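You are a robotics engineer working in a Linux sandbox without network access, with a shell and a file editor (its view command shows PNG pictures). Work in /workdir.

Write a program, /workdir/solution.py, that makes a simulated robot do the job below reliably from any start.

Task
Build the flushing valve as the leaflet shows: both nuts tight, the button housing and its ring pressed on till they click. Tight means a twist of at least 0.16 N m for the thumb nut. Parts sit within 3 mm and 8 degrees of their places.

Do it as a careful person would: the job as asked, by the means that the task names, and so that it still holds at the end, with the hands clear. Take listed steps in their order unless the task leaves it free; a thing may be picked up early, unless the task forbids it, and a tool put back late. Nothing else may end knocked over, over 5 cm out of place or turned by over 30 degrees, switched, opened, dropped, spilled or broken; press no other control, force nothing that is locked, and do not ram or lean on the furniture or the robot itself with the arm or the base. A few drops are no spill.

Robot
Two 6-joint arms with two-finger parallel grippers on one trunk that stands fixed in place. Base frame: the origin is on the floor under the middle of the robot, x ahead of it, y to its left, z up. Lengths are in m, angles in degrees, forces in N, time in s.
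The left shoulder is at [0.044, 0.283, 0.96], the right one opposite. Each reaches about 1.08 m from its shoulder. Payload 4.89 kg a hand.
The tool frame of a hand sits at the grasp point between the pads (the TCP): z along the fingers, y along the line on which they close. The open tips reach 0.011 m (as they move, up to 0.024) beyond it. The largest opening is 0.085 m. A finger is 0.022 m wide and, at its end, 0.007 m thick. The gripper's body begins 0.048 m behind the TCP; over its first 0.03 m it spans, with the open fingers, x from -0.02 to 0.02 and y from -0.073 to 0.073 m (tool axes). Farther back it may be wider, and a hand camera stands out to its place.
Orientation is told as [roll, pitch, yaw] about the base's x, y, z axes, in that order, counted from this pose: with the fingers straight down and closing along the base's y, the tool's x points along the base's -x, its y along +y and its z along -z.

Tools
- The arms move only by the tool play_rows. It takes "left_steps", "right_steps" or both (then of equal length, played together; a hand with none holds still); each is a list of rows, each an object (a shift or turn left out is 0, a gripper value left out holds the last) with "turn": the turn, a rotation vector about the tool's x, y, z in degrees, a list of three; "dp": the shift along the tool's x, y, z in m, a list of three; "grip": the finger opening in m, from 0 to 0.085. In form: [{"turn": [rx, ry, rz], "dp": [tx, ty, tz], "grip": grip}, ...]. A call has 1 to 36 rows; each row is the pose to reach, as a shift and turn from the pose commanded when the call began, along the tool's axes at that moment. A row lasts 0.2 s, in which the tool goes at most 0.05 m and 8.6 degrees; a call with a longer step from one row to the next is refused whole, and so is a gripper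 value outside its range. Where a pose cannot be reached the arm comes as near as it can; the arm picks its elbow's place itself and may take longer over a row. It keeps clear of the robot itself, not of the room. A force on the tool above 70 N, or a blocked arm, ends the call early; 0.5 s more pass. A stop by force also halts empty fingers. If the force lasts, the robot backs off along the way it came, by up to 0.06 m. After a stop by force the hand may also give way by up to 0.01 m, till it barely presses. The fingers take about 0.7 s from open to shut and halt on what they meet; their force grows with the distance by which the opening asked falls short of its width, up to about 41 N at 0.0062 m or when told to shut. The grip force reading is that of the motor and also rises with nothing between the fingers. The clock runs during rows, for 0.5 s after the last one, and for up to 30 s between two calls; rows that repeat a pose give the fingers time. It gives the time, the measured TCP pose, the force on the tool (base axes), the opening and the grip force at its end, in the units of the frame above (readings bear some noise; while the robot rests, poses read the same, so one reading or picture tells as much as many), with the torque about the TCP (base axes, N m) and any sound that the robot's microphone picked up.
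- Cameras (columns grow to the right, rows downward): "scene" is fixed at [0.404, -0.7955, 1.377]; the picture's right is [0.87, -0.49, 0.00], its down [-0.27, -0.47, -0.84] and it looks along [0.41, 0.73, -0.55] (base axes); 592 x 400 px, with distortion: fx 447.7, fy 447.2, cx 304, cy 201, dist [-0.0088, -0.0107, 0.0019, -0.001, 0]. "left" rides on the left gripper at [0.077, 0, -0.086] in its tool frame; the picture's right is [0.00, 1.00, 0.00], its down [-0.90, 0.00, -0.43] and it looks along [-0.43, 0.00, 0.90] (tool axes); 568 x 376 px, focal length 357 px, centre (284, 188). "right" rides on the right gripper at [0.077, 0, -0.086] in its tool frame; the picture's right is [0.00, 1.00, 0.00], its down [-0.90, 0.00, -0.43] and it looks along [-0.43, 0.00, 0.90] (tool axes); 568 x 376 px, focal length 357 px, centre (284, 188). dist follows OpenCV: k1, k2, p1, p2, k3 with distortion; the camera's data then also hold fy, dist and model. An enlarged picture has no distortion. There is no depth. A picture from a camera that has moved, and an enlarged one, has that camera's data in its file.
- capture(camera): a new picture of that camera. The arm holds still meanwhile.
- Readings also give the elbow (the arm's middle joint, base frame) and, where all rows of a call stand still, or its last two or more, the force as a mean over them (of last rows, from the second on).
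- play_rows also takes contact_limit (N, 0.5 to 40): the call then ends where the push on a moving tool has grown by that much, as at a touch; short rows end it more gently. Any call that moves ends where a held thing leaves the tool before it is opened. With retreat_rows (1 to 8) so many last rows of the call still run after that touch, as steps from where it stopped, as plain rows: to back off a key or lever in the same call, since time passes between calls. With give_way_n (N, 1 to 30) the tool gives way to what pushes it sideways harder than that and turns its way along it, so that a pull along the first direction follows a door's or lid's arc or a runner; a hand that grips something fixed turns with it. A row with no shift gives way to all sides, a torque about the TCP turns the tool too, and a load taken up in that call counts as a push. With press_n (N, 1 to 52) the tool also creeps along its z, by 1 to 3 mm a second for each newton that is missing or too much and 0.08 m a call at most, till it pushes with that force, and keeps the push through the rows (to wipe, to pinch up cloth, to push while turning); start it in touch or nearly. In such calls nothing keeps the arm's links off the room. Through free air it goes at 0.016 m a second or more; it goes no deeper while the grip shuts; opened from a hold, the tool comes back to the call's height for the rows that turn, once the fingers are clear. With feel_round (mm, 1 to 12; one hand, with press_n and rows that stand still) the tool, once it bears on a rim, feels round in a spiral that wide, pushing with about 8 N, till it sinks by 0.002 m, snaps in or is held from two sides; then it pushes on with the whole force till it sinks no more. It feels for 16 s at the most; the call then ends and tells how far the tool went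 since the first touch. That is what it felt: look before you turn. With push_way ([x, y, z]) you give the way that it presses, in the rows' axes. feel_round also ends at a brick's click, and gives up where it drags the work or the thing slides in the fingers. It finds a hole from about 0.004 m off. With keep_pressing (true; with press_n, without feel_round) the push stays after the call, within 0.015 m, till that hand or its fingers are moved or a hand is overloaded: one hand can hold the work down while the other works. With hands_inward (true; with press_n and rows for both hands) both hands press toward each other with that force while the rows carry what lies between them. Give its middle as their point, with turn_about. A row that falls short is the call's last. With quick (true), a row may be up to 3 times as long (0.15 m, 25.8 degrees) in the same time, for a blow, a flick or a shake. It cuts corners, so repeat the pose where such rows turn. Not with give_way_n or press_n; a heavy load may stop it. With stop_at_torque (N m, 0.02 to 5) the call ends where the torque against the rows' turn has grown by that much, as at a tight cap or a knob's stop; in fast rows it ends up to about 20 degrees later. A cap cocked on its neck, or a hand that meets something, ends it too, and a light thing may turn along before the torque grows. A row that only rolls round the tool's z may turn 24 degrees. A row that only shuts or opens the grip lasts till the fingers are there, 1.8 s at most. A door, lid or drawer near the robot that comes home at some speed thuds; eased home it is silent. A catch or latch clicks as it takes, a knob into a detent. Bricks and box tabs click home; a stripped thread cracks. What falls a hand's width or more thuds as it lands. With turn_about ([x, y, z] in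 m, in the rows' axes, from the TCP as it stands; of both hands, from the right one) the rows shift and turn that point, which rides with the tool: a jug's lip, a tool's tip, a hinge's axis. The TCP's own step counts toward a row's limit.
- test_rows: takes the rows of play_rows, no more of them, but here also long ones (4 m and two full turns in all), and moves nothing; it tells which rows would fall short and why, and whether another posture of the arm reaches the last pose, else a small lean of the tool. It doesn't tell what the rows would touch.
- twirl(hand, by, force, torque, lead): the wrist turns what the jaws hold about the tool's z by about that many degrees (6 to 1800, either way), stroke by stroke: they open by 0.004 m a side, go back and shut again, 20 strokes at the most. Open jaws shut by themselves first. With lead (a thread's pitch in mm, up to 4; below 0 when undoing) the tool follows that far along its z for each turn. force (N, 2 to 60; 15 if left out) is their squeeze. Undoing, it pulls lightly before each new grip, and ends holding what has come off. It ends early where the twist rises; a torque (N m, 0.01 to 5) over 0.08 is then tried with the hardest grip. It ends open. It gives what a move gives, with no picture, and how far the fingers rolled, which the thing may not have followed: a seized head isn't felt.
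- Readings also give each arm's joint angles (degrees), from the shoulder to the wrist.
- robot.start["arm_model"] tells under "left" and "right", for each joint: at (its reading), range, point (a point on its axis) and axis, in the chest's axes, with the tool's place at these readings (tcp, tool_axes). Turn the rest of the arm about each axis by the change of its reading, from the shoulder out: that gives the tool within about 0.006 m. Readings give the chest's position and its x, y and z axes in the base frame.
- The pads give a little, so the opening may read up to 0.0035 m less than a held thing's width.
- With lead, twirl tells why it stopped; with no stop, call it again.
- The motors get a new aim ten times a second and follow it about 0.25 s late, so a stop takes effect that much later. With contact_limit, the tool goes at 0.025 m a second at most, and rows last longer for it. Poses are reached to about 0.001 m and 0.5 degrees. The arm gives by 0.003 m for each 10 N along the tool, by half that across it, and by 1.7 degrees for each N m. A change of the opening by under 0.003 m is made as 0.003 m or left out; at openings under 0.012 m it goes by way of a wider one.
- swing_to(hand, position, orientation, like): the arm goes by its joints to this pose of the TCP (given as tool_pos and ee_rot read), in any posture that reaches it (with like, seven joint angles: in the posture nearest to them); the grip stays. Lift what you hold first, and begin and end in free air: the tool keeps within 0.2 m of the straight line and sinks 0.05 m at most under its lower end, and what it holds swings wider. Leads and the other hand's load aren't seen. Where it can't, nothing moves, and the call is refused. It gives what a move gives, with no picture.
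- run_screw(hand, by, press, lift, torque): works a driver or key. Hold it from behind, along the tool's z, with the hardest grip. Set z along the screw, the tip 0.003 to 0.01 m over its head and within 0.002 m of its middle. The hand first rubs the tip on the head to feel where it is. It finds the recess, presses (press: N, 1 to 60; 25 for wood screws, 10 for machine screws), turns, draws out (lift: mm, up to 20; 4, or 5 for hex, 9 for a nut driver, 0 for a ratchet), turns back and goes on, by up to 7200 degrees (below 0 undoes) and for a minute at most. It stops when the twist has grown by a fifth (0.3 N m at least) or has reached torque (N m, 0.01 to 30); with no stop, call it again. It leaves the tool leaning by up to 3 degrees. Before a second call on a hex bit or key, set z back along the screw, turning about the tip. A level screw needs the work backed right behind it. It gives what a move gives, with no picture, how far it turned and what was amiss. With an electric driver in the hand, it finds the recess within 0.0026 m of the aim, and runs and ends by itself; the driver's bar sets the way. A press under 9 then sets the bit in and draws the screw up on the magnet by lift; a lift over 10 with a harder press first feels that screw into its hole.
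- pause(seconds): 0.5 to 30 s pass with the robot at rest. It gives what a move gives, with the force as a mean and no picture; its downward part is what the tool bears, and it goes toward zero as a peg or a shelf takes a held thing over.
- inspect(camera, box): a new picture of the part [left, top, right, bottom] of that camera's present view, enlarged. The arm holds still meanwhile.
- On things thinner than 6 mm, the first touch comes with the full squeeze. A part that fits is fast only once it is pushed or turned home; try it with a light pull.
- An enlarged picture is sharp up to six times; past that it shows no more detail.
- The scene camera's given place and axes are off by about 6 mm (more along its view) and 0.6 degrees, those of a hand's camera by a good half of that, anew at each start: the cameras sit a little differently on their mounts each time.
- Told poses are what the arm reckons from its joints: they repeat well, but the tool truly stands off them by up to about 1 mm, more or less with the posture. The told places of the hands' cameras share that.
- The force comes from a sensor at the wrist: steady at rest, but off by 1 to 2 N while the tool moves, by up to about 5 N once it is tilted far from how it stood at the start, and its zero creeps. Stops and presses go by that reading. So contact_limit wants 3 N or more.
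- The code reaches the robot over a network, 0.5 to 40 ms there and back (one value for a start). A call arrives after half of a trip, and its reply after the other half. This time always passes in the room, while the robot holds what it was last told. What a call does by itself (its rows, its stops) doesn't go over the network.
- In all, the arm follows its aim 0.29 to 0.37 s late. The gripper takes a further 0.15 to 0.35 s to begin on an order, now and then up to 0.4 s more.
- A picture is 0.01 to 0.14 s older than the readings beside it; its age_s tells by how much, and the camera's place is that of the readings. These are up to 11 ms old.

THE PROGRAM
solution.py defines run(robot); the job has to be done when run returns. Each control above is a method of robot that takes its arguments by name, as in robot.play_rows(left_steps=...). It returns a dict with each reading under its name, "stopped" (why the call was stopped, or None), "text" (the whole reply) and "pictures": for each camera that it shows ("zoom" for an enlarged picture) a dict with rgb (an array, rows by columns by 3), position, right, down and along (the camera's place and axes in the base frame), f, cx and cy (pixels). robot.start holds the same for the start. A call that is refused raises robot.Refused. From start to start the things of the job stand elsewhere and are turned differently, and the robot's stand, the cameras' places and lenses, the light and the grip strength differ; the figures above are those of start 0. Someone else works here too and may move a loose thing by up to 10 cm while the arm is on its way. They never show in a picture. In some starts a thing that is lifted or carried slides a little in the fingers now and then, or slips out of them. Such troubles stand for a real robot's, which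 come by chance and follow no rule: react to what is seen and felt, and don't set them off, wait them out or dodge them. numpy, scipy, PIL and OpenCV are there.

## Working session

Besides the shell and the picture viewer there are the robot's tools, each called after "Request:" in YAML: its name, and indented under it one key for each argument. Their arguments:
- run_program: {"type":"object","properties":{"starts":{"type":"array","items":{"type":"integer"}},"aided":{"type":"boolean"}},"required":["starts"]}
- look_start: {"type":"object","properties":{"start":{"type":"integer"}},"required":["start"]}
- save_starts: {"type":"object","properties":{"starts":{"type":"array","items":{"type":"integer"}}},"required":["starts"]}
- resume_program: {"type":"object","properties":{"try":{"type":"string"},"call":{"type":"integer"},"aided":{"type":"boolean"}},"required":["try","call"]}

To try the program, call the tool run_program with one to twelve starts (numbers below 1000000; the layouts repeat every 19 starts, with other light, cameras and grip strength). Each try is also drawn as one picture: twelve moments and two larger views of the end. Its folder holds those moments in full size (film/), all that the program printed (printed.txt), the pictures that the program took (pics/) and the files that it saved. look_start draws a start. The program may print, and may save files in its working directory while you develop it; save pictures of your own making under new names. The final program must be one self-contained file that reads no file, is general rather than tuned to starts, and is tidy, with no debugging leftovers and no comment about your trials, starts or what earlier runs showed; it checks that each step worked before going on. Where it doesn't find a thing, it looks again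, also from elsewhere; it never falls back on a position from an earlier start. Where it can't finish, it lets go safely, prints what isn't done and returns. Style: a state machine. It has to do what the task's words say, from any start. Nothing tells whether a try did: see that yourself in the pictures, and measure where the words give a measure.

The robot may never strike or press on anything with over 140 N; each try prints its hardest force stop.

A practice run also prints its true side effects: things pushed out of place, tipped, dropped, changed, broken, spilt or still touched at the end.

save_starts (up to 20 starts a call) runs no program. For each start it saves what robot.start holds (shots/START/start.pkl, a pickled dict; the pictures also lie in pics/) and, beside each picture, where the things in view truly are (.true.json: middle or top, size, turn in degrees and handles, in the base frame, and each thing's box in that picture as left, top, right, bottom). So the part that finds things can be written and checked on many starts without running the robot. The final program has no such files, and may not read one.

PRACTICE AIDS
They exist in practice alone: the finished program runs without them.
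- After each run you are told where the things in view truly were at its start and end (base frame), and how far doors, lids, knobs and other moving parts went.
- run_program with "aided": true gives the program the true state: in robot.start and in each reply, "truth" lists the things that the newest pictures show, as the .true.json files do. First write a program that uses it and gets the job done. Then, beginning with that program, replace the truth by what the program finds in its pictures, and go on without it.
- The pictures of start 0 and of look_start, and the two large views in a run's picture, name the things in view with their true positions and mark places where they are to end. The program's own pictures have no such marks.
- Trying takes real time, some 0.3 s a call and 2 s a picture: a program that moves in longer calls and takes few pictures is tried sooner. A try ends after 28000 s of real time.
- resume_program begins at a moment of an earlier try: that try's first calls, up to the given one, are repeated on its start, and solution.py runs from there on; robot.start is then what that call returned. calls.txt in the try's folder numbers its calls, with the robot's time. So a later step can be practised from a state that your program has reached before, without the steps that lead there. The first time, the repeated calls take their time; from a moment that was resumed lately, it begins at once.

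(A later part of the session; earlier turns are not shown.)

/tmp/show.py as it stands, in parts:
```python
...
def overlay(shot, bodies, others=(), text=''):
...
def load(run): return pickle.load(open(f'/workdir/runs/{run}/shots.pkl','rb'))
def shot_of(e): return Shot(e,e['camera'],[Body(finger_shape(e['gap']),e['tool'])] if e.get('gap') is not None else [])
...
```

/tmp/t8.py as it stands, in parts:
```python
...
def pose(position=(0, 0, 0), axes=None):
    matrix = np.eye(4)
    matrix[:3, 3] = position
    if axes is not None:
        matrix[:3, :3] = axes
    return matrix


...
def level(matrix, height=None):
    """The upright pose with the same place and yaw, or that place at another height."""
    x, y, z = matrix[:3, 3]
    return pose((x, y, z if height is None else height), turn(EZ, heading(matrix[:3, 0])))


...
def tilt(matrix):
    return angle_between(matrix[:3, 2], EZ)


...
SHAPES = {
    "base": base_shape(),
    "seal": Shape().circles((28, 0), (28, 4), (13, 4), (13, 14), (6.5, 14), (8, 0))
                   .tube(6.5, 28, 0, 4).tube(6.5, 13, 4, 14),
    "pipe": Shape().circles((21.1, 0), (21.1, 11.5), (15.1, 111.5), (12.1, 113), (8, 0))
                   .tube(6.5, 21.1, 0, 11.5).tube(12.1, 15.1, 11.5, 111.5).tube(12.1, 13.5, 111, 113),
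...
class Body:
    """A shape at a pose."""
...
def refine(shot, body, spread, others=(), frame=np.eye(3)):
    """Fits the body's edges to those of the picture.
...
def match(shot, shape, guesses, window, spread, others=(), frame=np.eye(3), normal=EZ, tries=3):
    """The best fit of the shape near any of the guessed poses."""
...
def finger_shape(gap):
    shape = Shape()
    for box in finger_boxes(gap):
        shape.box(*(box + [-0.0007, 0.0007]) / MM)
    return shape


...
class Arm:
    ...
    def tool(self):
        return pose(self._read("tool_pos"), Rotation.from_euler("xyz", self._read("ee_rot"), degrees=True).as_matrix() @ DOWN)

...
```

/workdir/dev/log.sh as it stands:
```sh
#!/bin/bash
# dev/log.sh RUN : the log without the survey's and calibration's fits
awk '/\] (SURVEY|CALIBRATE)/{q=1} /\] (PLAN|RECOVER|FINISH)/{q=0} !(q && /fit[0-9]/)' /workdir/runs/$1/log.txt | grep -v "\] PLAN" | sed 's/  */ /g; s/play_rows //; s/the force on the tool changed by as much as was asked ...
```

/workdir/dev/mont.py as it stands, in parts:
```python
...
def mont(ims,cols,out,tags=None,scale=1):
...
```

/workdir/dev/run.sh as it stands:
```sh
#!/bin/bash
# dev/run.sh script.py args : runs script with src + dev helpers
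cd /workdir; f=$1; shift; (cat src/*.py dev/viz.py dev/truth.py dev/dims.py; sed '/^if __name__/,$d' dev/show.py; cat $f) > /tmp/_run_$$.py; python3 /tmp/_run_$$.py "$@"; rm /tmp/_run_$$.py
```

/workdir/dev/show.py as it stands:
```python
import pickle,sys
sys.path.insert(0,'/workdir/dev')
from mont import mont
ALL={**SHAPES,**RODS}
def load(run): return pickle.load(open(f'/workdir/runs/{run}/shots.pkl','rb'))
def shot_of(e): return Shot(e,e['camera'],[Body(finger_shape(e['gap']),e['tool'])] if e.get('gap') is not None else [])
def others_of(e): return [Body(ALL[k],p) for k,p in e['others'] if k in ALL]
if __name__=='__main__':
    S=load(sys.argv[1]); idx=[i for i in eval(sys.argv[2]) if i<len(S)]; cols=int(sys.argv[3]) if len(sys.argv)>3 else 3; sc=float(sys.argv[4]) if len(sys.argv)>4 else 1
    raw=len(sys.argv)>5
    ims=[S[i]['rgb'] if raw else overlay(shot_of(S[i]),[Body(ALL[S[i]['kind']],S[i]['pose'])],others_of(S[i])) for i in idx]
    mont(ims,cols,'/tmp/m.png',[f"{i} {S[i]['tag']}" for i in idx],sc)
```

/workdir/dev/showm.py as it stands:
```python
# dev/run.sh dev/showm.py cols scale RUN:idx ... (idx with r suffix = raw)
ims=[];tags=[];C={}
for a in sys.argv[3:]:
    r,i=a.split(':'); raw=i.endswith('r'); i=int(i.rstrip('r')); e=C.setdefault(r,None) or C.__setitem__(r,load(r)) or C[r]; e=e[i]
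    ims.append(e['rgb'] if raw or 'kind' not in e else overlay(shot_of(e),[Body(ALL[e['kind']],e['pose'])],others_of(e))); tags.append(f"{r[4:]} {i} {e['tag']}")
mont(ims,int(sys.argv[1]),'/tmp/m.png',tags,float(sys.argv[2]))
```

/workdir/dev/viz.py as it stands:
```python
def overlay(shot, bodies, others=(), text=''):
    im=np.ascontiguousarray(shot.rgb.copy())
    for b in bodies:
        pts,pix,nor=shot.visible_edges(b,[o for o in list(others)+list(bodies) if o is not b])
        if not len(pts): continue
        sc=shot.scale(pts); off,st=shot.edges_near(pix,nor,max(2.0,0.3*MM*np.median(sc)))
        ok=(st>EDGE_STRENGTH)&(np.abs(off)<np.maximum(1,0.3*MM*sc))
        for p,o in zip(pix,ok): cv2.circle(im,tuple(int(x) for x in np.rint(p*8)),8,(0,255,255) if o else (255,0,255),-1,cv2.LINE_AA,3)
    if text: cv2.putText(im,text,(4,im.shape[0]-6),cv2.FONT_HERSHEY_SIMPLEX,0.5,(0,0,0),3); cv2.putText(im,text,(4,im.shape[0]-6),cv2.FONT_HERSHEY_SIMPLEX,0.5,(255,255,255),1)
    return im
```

```bash
cd /workdir && cat > dev/rec.sh <<'E'
#!/bin/bash
# dev/rec.sh RUN [from] [to]: recovery events
cd /workdir; awk -F'#' -v a=${2:-0} -v b=${3:-99999} '{split($2,x,"]"); if (x[1]>=a&&x[1]<=b) print}' runs/$1/log.txt | grep -E "DROP|SETBACK|true |found \[\(|-> PICK.*\) \[|-> DRAW|left the tool|seated off" | grep -v "SETBACK dropped" | sed -E 's/^\[ *[0-9.]+ #([0-9]+)\] +/\1 /; s/array//g; s/ +/ /g; s/seated off.*/SEATED/; s/; the comm.*//; s/play_rows.*left the tool.*/LEFT/; s/ z \[.*//; s/[][(),'"'"']//g; s/\. / /g; s/ [0-9.]+s$//; s/-> PICK/P/; s/SETBACK/!/' | cut -c1-110 | awk '/SEATED/{printf "ok "; next} {print}'
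E
chmod +x dev/rec.sh; for s in 1 3 10; do echo == $s; dev/rec.sh 026_start$s; done
```

```text
== 1
79 P small float right 15 0.825 0.005
100 P large button right 15  0.693 -0.032
155 P seal left 0 0.72 0.155
161 ! the seal is not where it was
175 true seal 860 146 747.
214 found seal 859 147 740 0
214 P seal left 0 0.72 0.155
253 DROP seal 19/22 from  34 -22 207.
265 true seal  880 -149 752.
304 found seal  882 -149 758 155
304 P seal right 158  0.825 -0.385
332 true seal  880 -149 752.
371 found seal  881 -147 758 155
371 P seal right 157  0.825 -0.385
401 true seal  879 -148 752.
439 found seal  881 -147 758 155
439 P seal right 158  0.72 -0.31
469 true seal  879 -146 752.
507 found seal  881 -145 758 156
507 P seal right 158  0.825 -0.385
577 found seal  881 -145 760 156
577 P seal right 158  0.72 -0.31
607 true seal  879 -143 752.
648 found seal  881 -142 760 157
648 P seal right 158  0.72 -0.31
678 true seal  879 -143 752.
716 found seal  881 -143 758 156
716 P seal right 158  0.825 -0.385
786 found seal  881 -142 760 157
786 P seal right 158  0.72 -0.31
816 true seal  878 -141 752.
858 found seal  881 -139 753 24
858 P seal right 30  0.675 -0.19 
879 ! the seal is not where it was
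== 3
82 P seal right 0  0.87 -0.235
102 ! the seal is not where it was
114 true seal 855 13 747.
155 found seal 860 11 740 0
188 P large float left 0 0.78 0.08
207 P pipe left 30 0.75 0.005
229 P housing right 15  0.87 -0.265
253 P bridge right 30  0.705 -0.28 
274 P small button right 15  0.937 -0.45 
312 DROP seal 24/27 from  37 -16 206.
324 true seal  875 -131 768.
363 found seal  873 -136 755 28
363 P housing right 0  0.87 -0.295
382 ! no hand gets at what is needed next
430 found seal  876 -137 755 29
430 P seal right 30  0.675 -0.025
451 ! the seal is not where it was
463 true seal  876 -131 768.
503 found seal  876 -135 760 152
503 P seal right 161  0.735 -0.415
533 true seal  874 -136 767.
617 found seal  870 -136 759 27
617 P seal right 15  0.66 -0.085
638 ! the seal is not where it was
651 true seal  871 -147 767.
692 found seal  871 -150 760 156
== 10
86 P small float left 0 0.78 0.08
105 P pipe left 30  0.825 -0.01 
127 ! the pipe is not where it was
137 true pipe 837 -22 796.
178 found pipe 836 -23 741 0
209 P bridge right 0  0.87 -0.31
221 LEFT
221 ! the right arm was stopped: stopped in row 13 right hand: the held thing left the tool
232 true bridge  854 -219 745.
273 found pipe 836 -22 741 0 bridge  852 -218 741 0
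273 P seal right 45  0.885 -0.295
312 DROP seal 13/14 from  40 0 207.
324 true seal  781 -152 752.
365 found pipe 837 -22 741 0 seal  782 -154 760 150 bridge  852 -219 741 0
365 P seal right 175  0.855 -0.31 
394 true seal  780 -152 752.
438 found pipe 837 -22 741 0 seal  782 -154 760 150 bridge  853 -219 741 0
438 P seal right 175  0.855 -0.31 
467 true seal  780 -152 753.
555 found pipe 836 -22 741 0 bridge  852 -218 741 0 seal  783 -154 760 148
555 P seal right 130  0.857 -0.316
586 true seal  780 -152 753.
628 found pipe 837 -23 741 0 bridge  853 -219 741 0 seal  781 -154 760 147
628 P seal right 130  0.857 -0.316
658 true seal  863 -333 747.
698 found pipe 836 -23 741 0 bridge  852 -219 741 0 seal  862 -333 741 0
712 ! the seal is not seen in the fingers
718 ! the seal met something over the table
738 true seal  864 -331 747.
780 found pipe 836 -22 741 0 seal  861 -331 741 0 bridge  853 -219 741 0
```

```bash
cd /workdir && l(){ dev/log.sh $1 230 | awk -F'#' -v a=$2 -v b=$3 '{split($2,x,"]"); if (x[1]>=a&&x[1]<=b) print}' | cut -c9-${4:-190} | grep -v "SURVEY\|base sup"; echo; }; l 026_start3 83 102; l 026_start10 105 127; l 026_start10 699 718; grep -h "of 26 " runs/026*/log.txt | awk '{print $(NF-4), $NF}' | tr '\n' ';'
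```

```text
85] fit47 seal sup 0.97 c 0.94 d [-4.9 2.8 -0.1] r [-0. 0.1 0. ] at [857.9 15.4 739.9]
#88] fit48 seal sup 0.97 c 0.95 d [ 0.5 0.1 -0.6] r [-0. 0.2 -0. ] at [858.1 15.4 740.1]
#92] grip 24.8 of 26 force 1.1
#93] grip 24.8 of 26 force 0.7
#93] SET_DOWN seal right
#96] grip 24.4 of 26 force 0.1
#97] fit49 seal sup 0.29 c 0.12 d [10.4 -0.3 0.2] r [-0.3 -1.1 -0. ] at [ 877. -234.2 780.8]
#102] fit50 seal sup 0.09 c 0.04 d [11.2 6. -0.4] r [ 0. 0. -0.] at [ 881.2 -229.1 740.3]
#102] SETBACK the seal is not where it was
#102] RECOVER seal right

#105] fit48 small float sup 0.91 c 0.89 d [-0.3 0.3 -0.1] r [0.1 0. 0. ] at [780.5 79.5 741. ]
#105] -> PICK ('pipe', 'left', 30) [ 0.825 -0.01 ] 0.3s
#105] PICK pipe left
#110] fit49 pipe sup 0.99 c 0.96 d [ 2.1 -5.2 0.4] r [-0.1 -0.2 -0. ] at [1007.3 95.8 740.4]
#113] fit50 pipe sup 0.99 c 0.97 d [-0.2 0.1 -0.6] r [-0.1 -0.1 0. ] at [1007.1 95.9 740.5]
#117] grip 28.8 of 30 force 44.4
#118] grip 28.8 of 30 force 44.8
#118] SET_DOWN pipe left
#121] grip 28.8 of 30 force 45.2
#122] fit51 pipe sup 0.74 c 0.64 d [-2.1 1.7 -0.2] r [-1.8 -1.9 0. ] at [813.5 0.9 777.9]
#122] in hand change [-15.05 0.29 -5.2 ] [ 0.1 -5.4 -0. ] bias [-0.4 0. 0.5]
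#123] {'contact_limit': 4} stopped= TOUCH [] F [1.8, -2.0, 1.9] T [0.17, 0.23, -0.02] z [0.8243, -0.0085, 0.8539] gap 0.0288
#127] fit52 pipe sup 0.28 c 0.25 d [ 3.3 -9.2 -0.2] r [-0.1 0. 0. ] at [829.4 -20. 740.9]
#127] SETBACK the pipe is not where it was
#127] RECOVER pipe left

#701] fit500 seal sup 0.97 c 0.94 d [ 1.3 -0. -0.2] r [0. 0.1 0. ] at [ 863. -332.6 740.8]
#704] fit501 seal sup 0.98 c 0.95 d [ 0. -0. 0.1] r [ 0. 0.1 -0. ] at [ 862.9 -332.6 741. ]
#708] grip 24.7 of 26 force 1.1
#709] grip 24.7 of 26 force 1.6
#709] AIM seal right
#711] grip 24.5 of 26 force 0.0
#712] fit502 seal sup 0.46 c 0.27 d [2.7 5.7 0.6] r [-0. -0.3 0. ] at [ 749.9 -123.2 918.1]
#712] SETBACK the seal is not seen in the fingers
#712] RECOVER seal right
#712] SET_DOWN seal right
#714] grip 24.5 of 26 force 0.0
#715] fit503 seal sup 0.27 c 0.21 d [-1.2 -7.7 -0.1] r [ 0. -1. 0.] at [ 856.6 -317.6 773.8]
#716] {'contact_limit': 4} stopped= TOUCH [] F [-3.4, 1.7, 8.0] T [-0.34, -0.04, -0.01] z [0.8556, -0.3103, 0.7761] gap 0.0245
#716] grip 24.5 of 26 force 0.1
#717] fit504 seal sup 0.44 c 0.30 d [ 5.8 -8.6 0.3] r [ 0. -1.2 0. ] at [ 865.1 -318.7 744.2]
#718] {'contact_limit': 4} stopped= TOUCH [] F [-0.9, 1.0, 1.1] T [-0.17, -0.1, 0.0] z [0.8551, -0.3101, 0.7753] gap 0.0245
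#718] SETBACK the seal met something over the table
#718] RECOVER seal right
#718] SET_DOWN seal right

24.4 0.7;24.4 0.8;24.4 0.8;24.4 0.4;24.9 0.2;24.1 0.1;24.1 0.1;24.1 0.0;25.2 1.2;25.2 0.1;25.2 0.7;25.2 0.4;25.2 0.5;24.7 1.1;24.7 1.6;24.5 0.0;24.5 0.0;24.5 0.1;24.5 0.1;24.5 0.5;25.1 1.2;25.1 1.0;25.1 1.0;25.1 0.2;25.1 0.6;25.1 0.1;24.8 1.3;24.8 1.7;24.8 0.8;25.2 3.7;24.8 1.1;24.8 0.7;24.4 0.1;24.8 0.9;24.4 0.6;24.8 0.6;24.4 0.1;24.4 0.1;24.8 1.1;24.8 1.1;24.8 0.0;24.4 0.6;24.4 0.9;24.8 0.9;24.8 2.0;24.4 0.1;24.4 0.0;24.8 1.7;24.8 0.8;24.8 1.2;25.1 2.6;
```

```bash
cd /workdir && f(){ awk -F'#' -v a=$2 -v b=$3 '{split($2,x,"]"); if (x[1]>=a&&x[1]<=b) print}' runs/$1/log.txt | grep "fit.* $4 " | sed 's/^[^#]*#//; s/  */ /g; s/ d \[.*at / /' ; echo; }; f 026_start3 313 363 seal; f 026_start3 452 503 seal; f 026_start1 254 304 seal;  f 026_start1 800 858 seal
```

```text
318] fit115 seal sup 0.58 c 0.50 [ 816.9 -116.4 785.6]
318] fit116 seal sup 0.59 c 0.53 [ 817. -116.5 785.3]
336] fit129 seal sup 0.49 c 0.27 [ 877.2 -140.6 739.7]
336] fit130 seal sup 0.44 c 0.20 [ 872.4 -134.4 753.6]
336] fit131 seal sup 0.47 c 0.34 [ 879.7 -142.7 740.4]
336] fit132 seal sup 0.57 c 0.30 [ 874.7 -138.4 742. ]
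336] fit133 seal sup 0.96 c 0.95 [ 871.7 -133.4 759.3]
336] fit134 seal sup 0.47 c 0.30 [ 870.1 -132.1 753.8]
336] fit135 seal sup 0.63 c 0.37 [ 870.8 -132.6 754.2]
336] fit136 seal sup 0.68 c 0.43 [ 870.9 -132.8 754.4]
336] fit137 seal sup 0.64 c 0.39 [ 870.9 -132.7 754.5]

457] fit197 seal sup 0.56 c 0.53 [ 819.7 -123.9 785.9]
457] fit198 seal sup 0.57 c 0.55 [ 819.7 -124. 785.9]
477] fit212 seal sup 0.52 c 0.23 [ 874.8 -135.6 740.1]
477] fit213 seal sup 0.41 c 0.21 [ 873.4 -134.3 754.4]
477] fit214 seal sup 0.44 c 0.28 [ 879.4 -141.6 740.4]
477] fit215 seal sup 0.51 c 0.34 [ 876.2 -136.1 754.6]
477] fit216 seal sup 0.52 c 0.50 [ 872.9 -132.3 761.5]
477] fit217 seal sup 0.56 c 0.51 [ 873. -131.7 763.8]
477] fit218 seal sup 0.84 c 0.81 [ 874.2 -132.6 764.1]
477] fit219 seal sup 0.84 c 0.81 [ 874.7 -133.3 763.1]

259] fit90 seal sup 0.57 c 0.53 [ 806.4 -154.9 787.4]
259] fit91 seal sup 0.59 c 0.56 [ 806.3 -154.9 787.5]
276] fit100 seal sup 0.34 c 0.30 [ 878.4 -138.7 739.8]
276] fit101 seal sup 0.38 c 0.35 [ 880.1 -149.6 754.6]
276] fit102 seal sup 0.43 c 0.36 [ 883.4 -150.5 755.6]
276] fit103 seal sup 0.60 c 0.51 [ 886.4 -153.2 751.8]
276] fit104 seal sup 0.88 c 0.84 [ 883.1 -149.7 756.3]
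276] fit105 seal sup 0.88 c 0.85 [ 882.9 -149.4 756.9]
276] fit106 seal sup 0.40 c 0.29 [ 879.4 -138.2 740.2]
276] fit107 seal sup 0.40 c 0.37 [ 878.6 -138.8 741.2]
276] fit108 seal sup 0.41 c 0.37 [ 880.6 -143.3 740.9]

801] fit415 seal sup 0.27 c 0.24 [ 719.1 -294.2 797.3]
810] fit417 seal sup 0.57 c 0.54 [ 808.6 -162.4 786.9]
810] fit418 seal sup 0.60 c 0.57 [ 808.6 -162.3 786.6]
810] fit419 seal sup 0.59 c 0.57 [ 808.6 -162.3 786.4]
827] fit428 seal sup 0.27 c 0.24 [ 881.1 -140.5 740.6]
827] fit429 seal sup 0.41 c 0.38 [ 882.7 -142.4 754.1]
827] fit430 seal sup 0.44 c 0.39 [ 877.2 -139.8 754.1]
827] fit431 seal sup 0.33 c 0.30 [ 881.9 -146.6 734.3]
827] fit432 seal sup 0.33 c 0.32 [ 881.2 -146.4 734.8]
848] fit447 seal sup 0.26 c 0.08 [ 871.2 -118.4 739.8]
848] fit448 seal sup 0.30 c 0.16 [ 875.4 -121.1 739.7]
848] fit449 seal sup 0.34 c 0.16 [ 871.2 -126.4 745.6]
849] fit450 seal sup 0.29 c 0.20 [ 889.2 -130.7 739.6]
849] fit451 seal sup 0.39 c 0.20 [ 886.5 -134.6 739.4]
849] fit452 seal sup 0.45 c 0.37 [ 891.2 -128.7 739.9]
849] fit453 seal sup 0.75 c 0.70 [ 882. -137.5 751.3]
849] fit454 seal sup 0.75 c 0.70 [ 881.8 -137.7 751.6]
```

```bash
cd /workdir && dev/run.sh dev/showm.py 3 0.9 026_start3:133 026_start3:219 026_start1:105 026_start1:454 026_start10:51 026_start10:51r
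```

```text
(no output)
```

View /tmp/m.png

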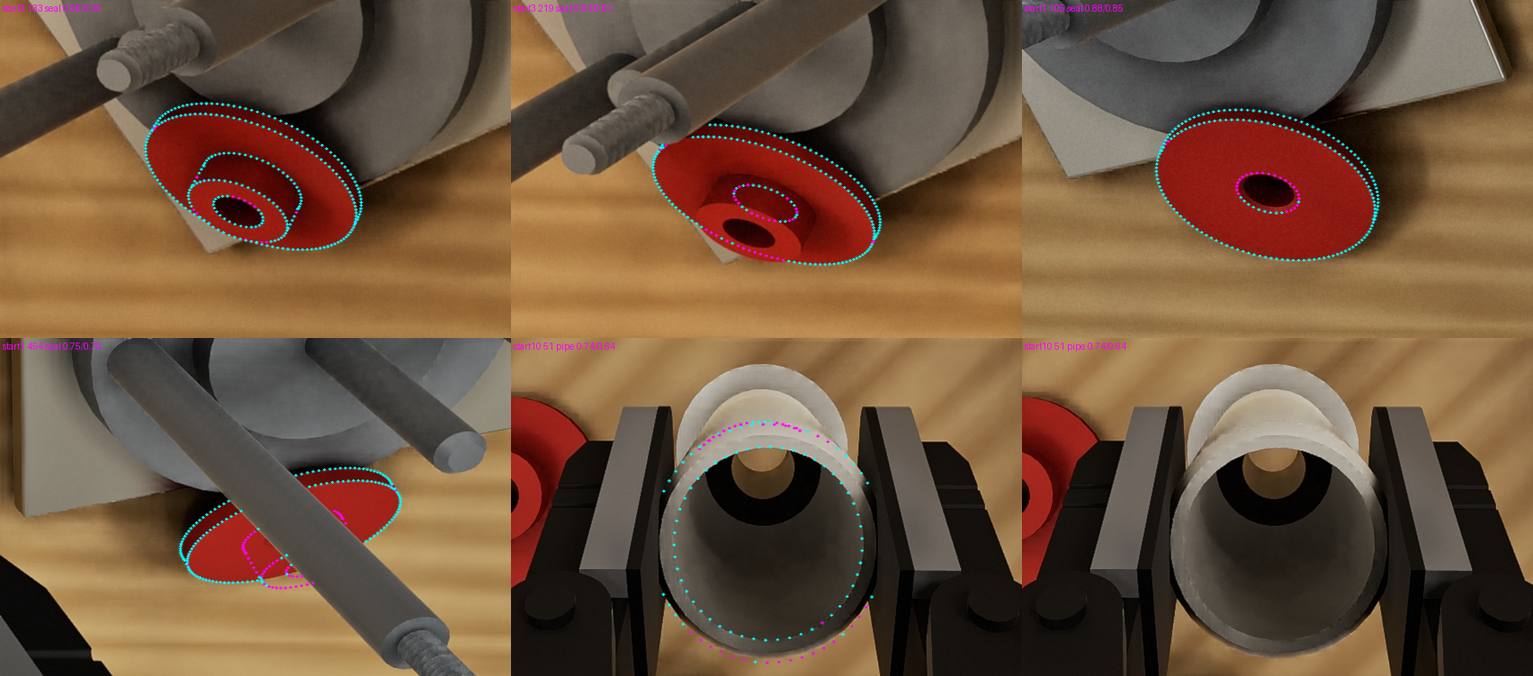

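```bash
cd /workdir && cat dev/showm.py dev/run.sh dev/k.sh; cat dev/viz.py | head -40
```

```text
# dev/run.sh dev/showm.py cols scale RUN:idx ... (idx with r suffix = raw)
ims=[];tags=[];C={}
for a in sys.argv[3:]:
    r,i=a.split(':'); raw=i.endswith('r'); i=int(i.rstrip('r')); e=C.setdefault(r,None) or C.__setitem__(r,load(r)) or C[r]; e=e[i]
    ims.append(e['rgb'] if raw or 'kind' not in e else overlay(shot_of(e),[Body(ALL[e['kind']],e['pose'])],others_of(e))); tags.append(f"{r[4:]} {i} {e['tag']}")
mont(ims,int(sys.argv[1]),'/tmp/m.png',tags,float(sys.argv[2]))
#!/bin/bash
# dev/run.sh script.py args : runs script with src + dev helpers
cd /workdir; f=$1; shift; (cat src/*.py dev/viz.py dev/truth.py dev/dims.py; sed '/^if __name__/,$d' dev/show.py; cat $f) > /tmp/_run_$$.py; python3 /tmp/_run_$$.py "$@"; rm /tmp/_run_$$.py
#!/bin/bash
# dev/k.sh script.py : runs with src + hooks' loader; kept(run,call) gives (job,state)
cd /workdir; (cat src/*.py dev/truth.py; sed -n '/^def _undill/,/return U/p' dev/hooks.py; echo "import pickle as _pk
def kept(run,call):
    j,s,st=_undill(_pk.load(open(f'/workdir/runs/{run}/kept.pkl','rb'))[call]); return j,s
class Dev(Job): pass"; cat $1) > /tmp/_k_$$.py; shift; python3 /tmp/_k_$$.py "$@"; rm /tmp/_k_$$.py
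def overlay(shot, bodies, others=(), text=''):
    im=np.ascontiguousarray(shot.rgb.copy())
    for b in bodies:
        pts,pix,nor=shot.visible_edges(b,[o for o in list(others)+list(bodies) if o is not b])
        if not len(pts): continue
        sc=shot.scale(pts); off,st=shot.edges_near(pix,nor,max(2.0,0.3*MM*np.median(sc)))
        ok=(st>EDGE_STRENGTH)&(np.abs(off)<np.maximum(1,0.3*MM*sc))
        for p,o in zip(pix,ok): cv2.circle(im,tuple(int(x) for x in np.rint(p*8)),8,(0,255,255) if o else (255,0,255),-1,cv2.LINE_AA,3)
    if text: cv2.putText(im,text,(4,im.shape[0]-6),cv2.FONT_HERSHEY_SIMPLEX,0.5,(0,0,0),3); cv2.putText(im,text,(4,im.shape[0]-6),cv2.FONT_HERSHEY_SIMPLEX,0.5,(255,255,255),1)
    return im
```

```bash
cd /workdir && cat > /tmp/s.py <<'E'
S=load('026_start10'); e=S[51]; s=shot_of(e); s.blockers=[Body(finger_shape(e['gap']),e['tool'])]
g=level(e['pose']); g[:3,3]=(0.825,-0.010,0.780)
print(e['tool'][:3,3],e['guess'][:3,3],tilt(e['guess']))
ims=[];tags=[]
for f in (refine(s,Body(SHAPES['pipe'],g),(2,0.7,3,0.7,5,0.1),frame=e['tool'][:3,:3]), match(s,SHAPES['pipe'],[g],0.008,(2,0.7,3,0.7,5,0.1),frame=e['tool'][:3,:3],tries=1)):
    print(f.support,f.certainty,f.pose[:3,3],tilt(f.pose)); ims.append(overlay(s,[Body(SHAPES['pipe'],f.pose)])); tags.append('')
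ims.append(overlay(s,[Body(SHAPES['pipe'],g)])); tags.append('guess')
mont(ims,3,'/tmp/m.png',tags,0.9)
E
dev/run.sh /tmp/s.py
```

```text
[ 0.8196 -0.0053  0.8902] [ 8.15645841e-01 -7.94967995e-04  7.78136001e-01] 8.000429927296656
0.5954198473282443 0.5548227852680473 [ 0.82417996 -0.00968864  0.78015012] 0.23818060892317072
0.5766423357664233 0.49036987991880204 [ 0.81950804 -0.00560326  0.78344822] 0.9378132866535157
```

View /tmp/m.png

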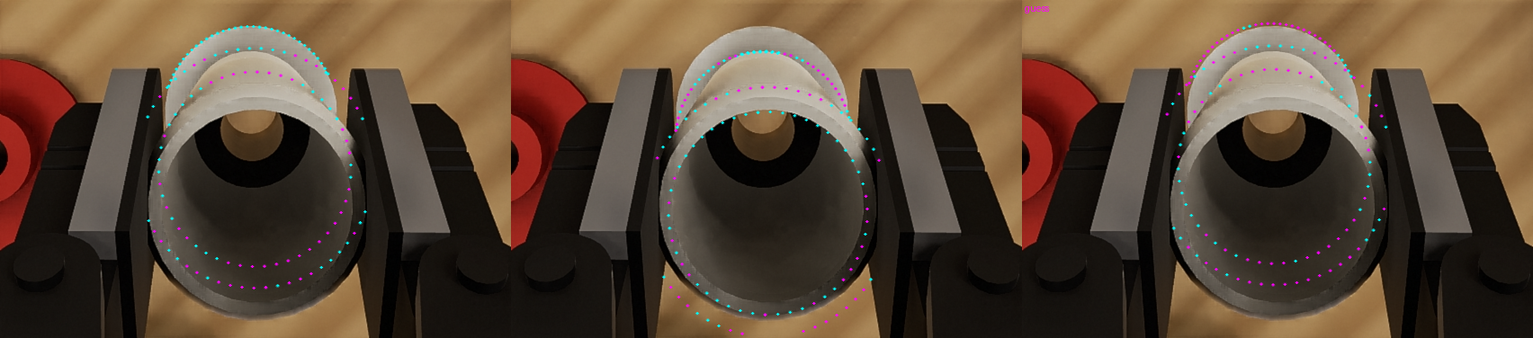

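```bash
cd /workdir && for s in 5 16 18; do echo == $s; dev/rec.sh 026_start$s | sed -E 's/^[0-9]+ (found|!)/\1/' | awk '!s[$0]++'; done
```

```text
== 5
82 -> DRAW_BASE base right 60 None
129 P large float right 15  0.87 -0.085
166 DROP seal 17/19 from  37 16 206.
178 true seal 650 -43 747.
found seal 651 -38 740 0
! the seal is not seen in the fingers
! the seal is not where it was
found seal 650 -39 740 0
ok 331 DROP pipe 14/21 from  -6 89 283.
343 true pipe 763 -43 764.
! not found on the table: nut
== 16
79 P small float right 0  0.66 -0.085
96 -> DRAW_BASE base right 60 None
144 P pipe left 0 0.72 0.155
197 P bridge right 0  0.93 -0.43
233 DROP seal 13/15 from  25 31 206.
245 true seal 922 -48 747.
found seal 920 -48 756 180
281 P seal right 136  0.752 -0.436
found seal 920 -47 756 180
347 P seal right 136  0.767 -0.436
378 true seal 922 -47 747.
found seal 921 -48 756 180
414 P seal right 136  0.812 -0.406
481 P seal right 136  0.752 -0.436
found seal 921 -49 756 180
548 P seal right 136  0.737 -0.436
578 true seal 921 -49 747.
found seal 920 -49 756 180
616 P seal right 136  0.812 -0.406
682 P seal right 136  0.752 -0.436
712 true seal 844 -97 750.
found seal 844 -96 758 165
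748 P seal right 119  0.819 -0.038
780 true seal 843 -96 747.
found seal 842 -96 756 180
816 P seal right 136  0.765 -0.422
848 true seal 844 -96 747.
found seal 844 -96 756 180
883 P seal right 136  0.812 -0.406
914 true seal 845 -96 747.
950 P seal right 136  0.793 -0.406
982 true seal  789 -422 747.
found seal  789 -423 741 0
ok 1061 DROP pipe 12/19 from -12 91 284.
1073 true pipe 766 24 758.
found pipe 795 -24 764 94
1110 P small button right 15 0.717 0.143
1130 P pipe left 57 0.795 0.035
ok 1199 DROP large float 11/20 from -35 103 214.
1211 true large float 806 -73 767.
found large float 798 -59 769 90
1245 P large float right 100  0.796 -0.031
1277 true large float 807 -44 767.
found large float 821 -54 769 90
1313 P large float left 55  0.81 -0.01
ok 1384 DROP small float 10/17 from -74 49 201.
found small float  708 -132 742 0
ok 1473 DROP bridge 5/14 from  72 -207 199.
1485 true bridge  914 -384 745.
found bridge  914 -385 741 0
ok ok ok ok 1668 DROP small button 17/22 from  0 10 236.
1680 true small button 1062 173 748.
found small button 1061 184 761 90
! no hand gets at what is needed next
found small button 1063 161 761 90
found small button 1061 185 761 90
found small button 1062 185 761 89
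found small button 1062 161 762 91
found small button 1062 185 761 90
== 18
79 P small float right 0  0.735 -0.01 
98 -> DRAW_BASE base right 60 None
146 P large float left 0 0.72 0.14
ok ok 269 DROP large float 9/16 from -22 114 213.
281 true large float 807 39 767.
found large float 807 56 768 90
319 P large float right 55 0.78 0.065
ok ok 415 DROP bridge 12/22 from  67 -114 198.
427 true bridge  902 -232 745.
found bridge  901 -232 741 0
ok ok 548 DROP nut 4/16 from  32 -236 136.
560 true nut  863 -378 748.
560 true nut  869 -105 893.
found nut  861 -378 741 0
ok 639 DROP housing 11/19 from -74 -78 222.
651 true housing 906 -86 763.
found housing 899 -68 761 79
! no hand gets at what is needed next
found housing 899 -69 761 79
```

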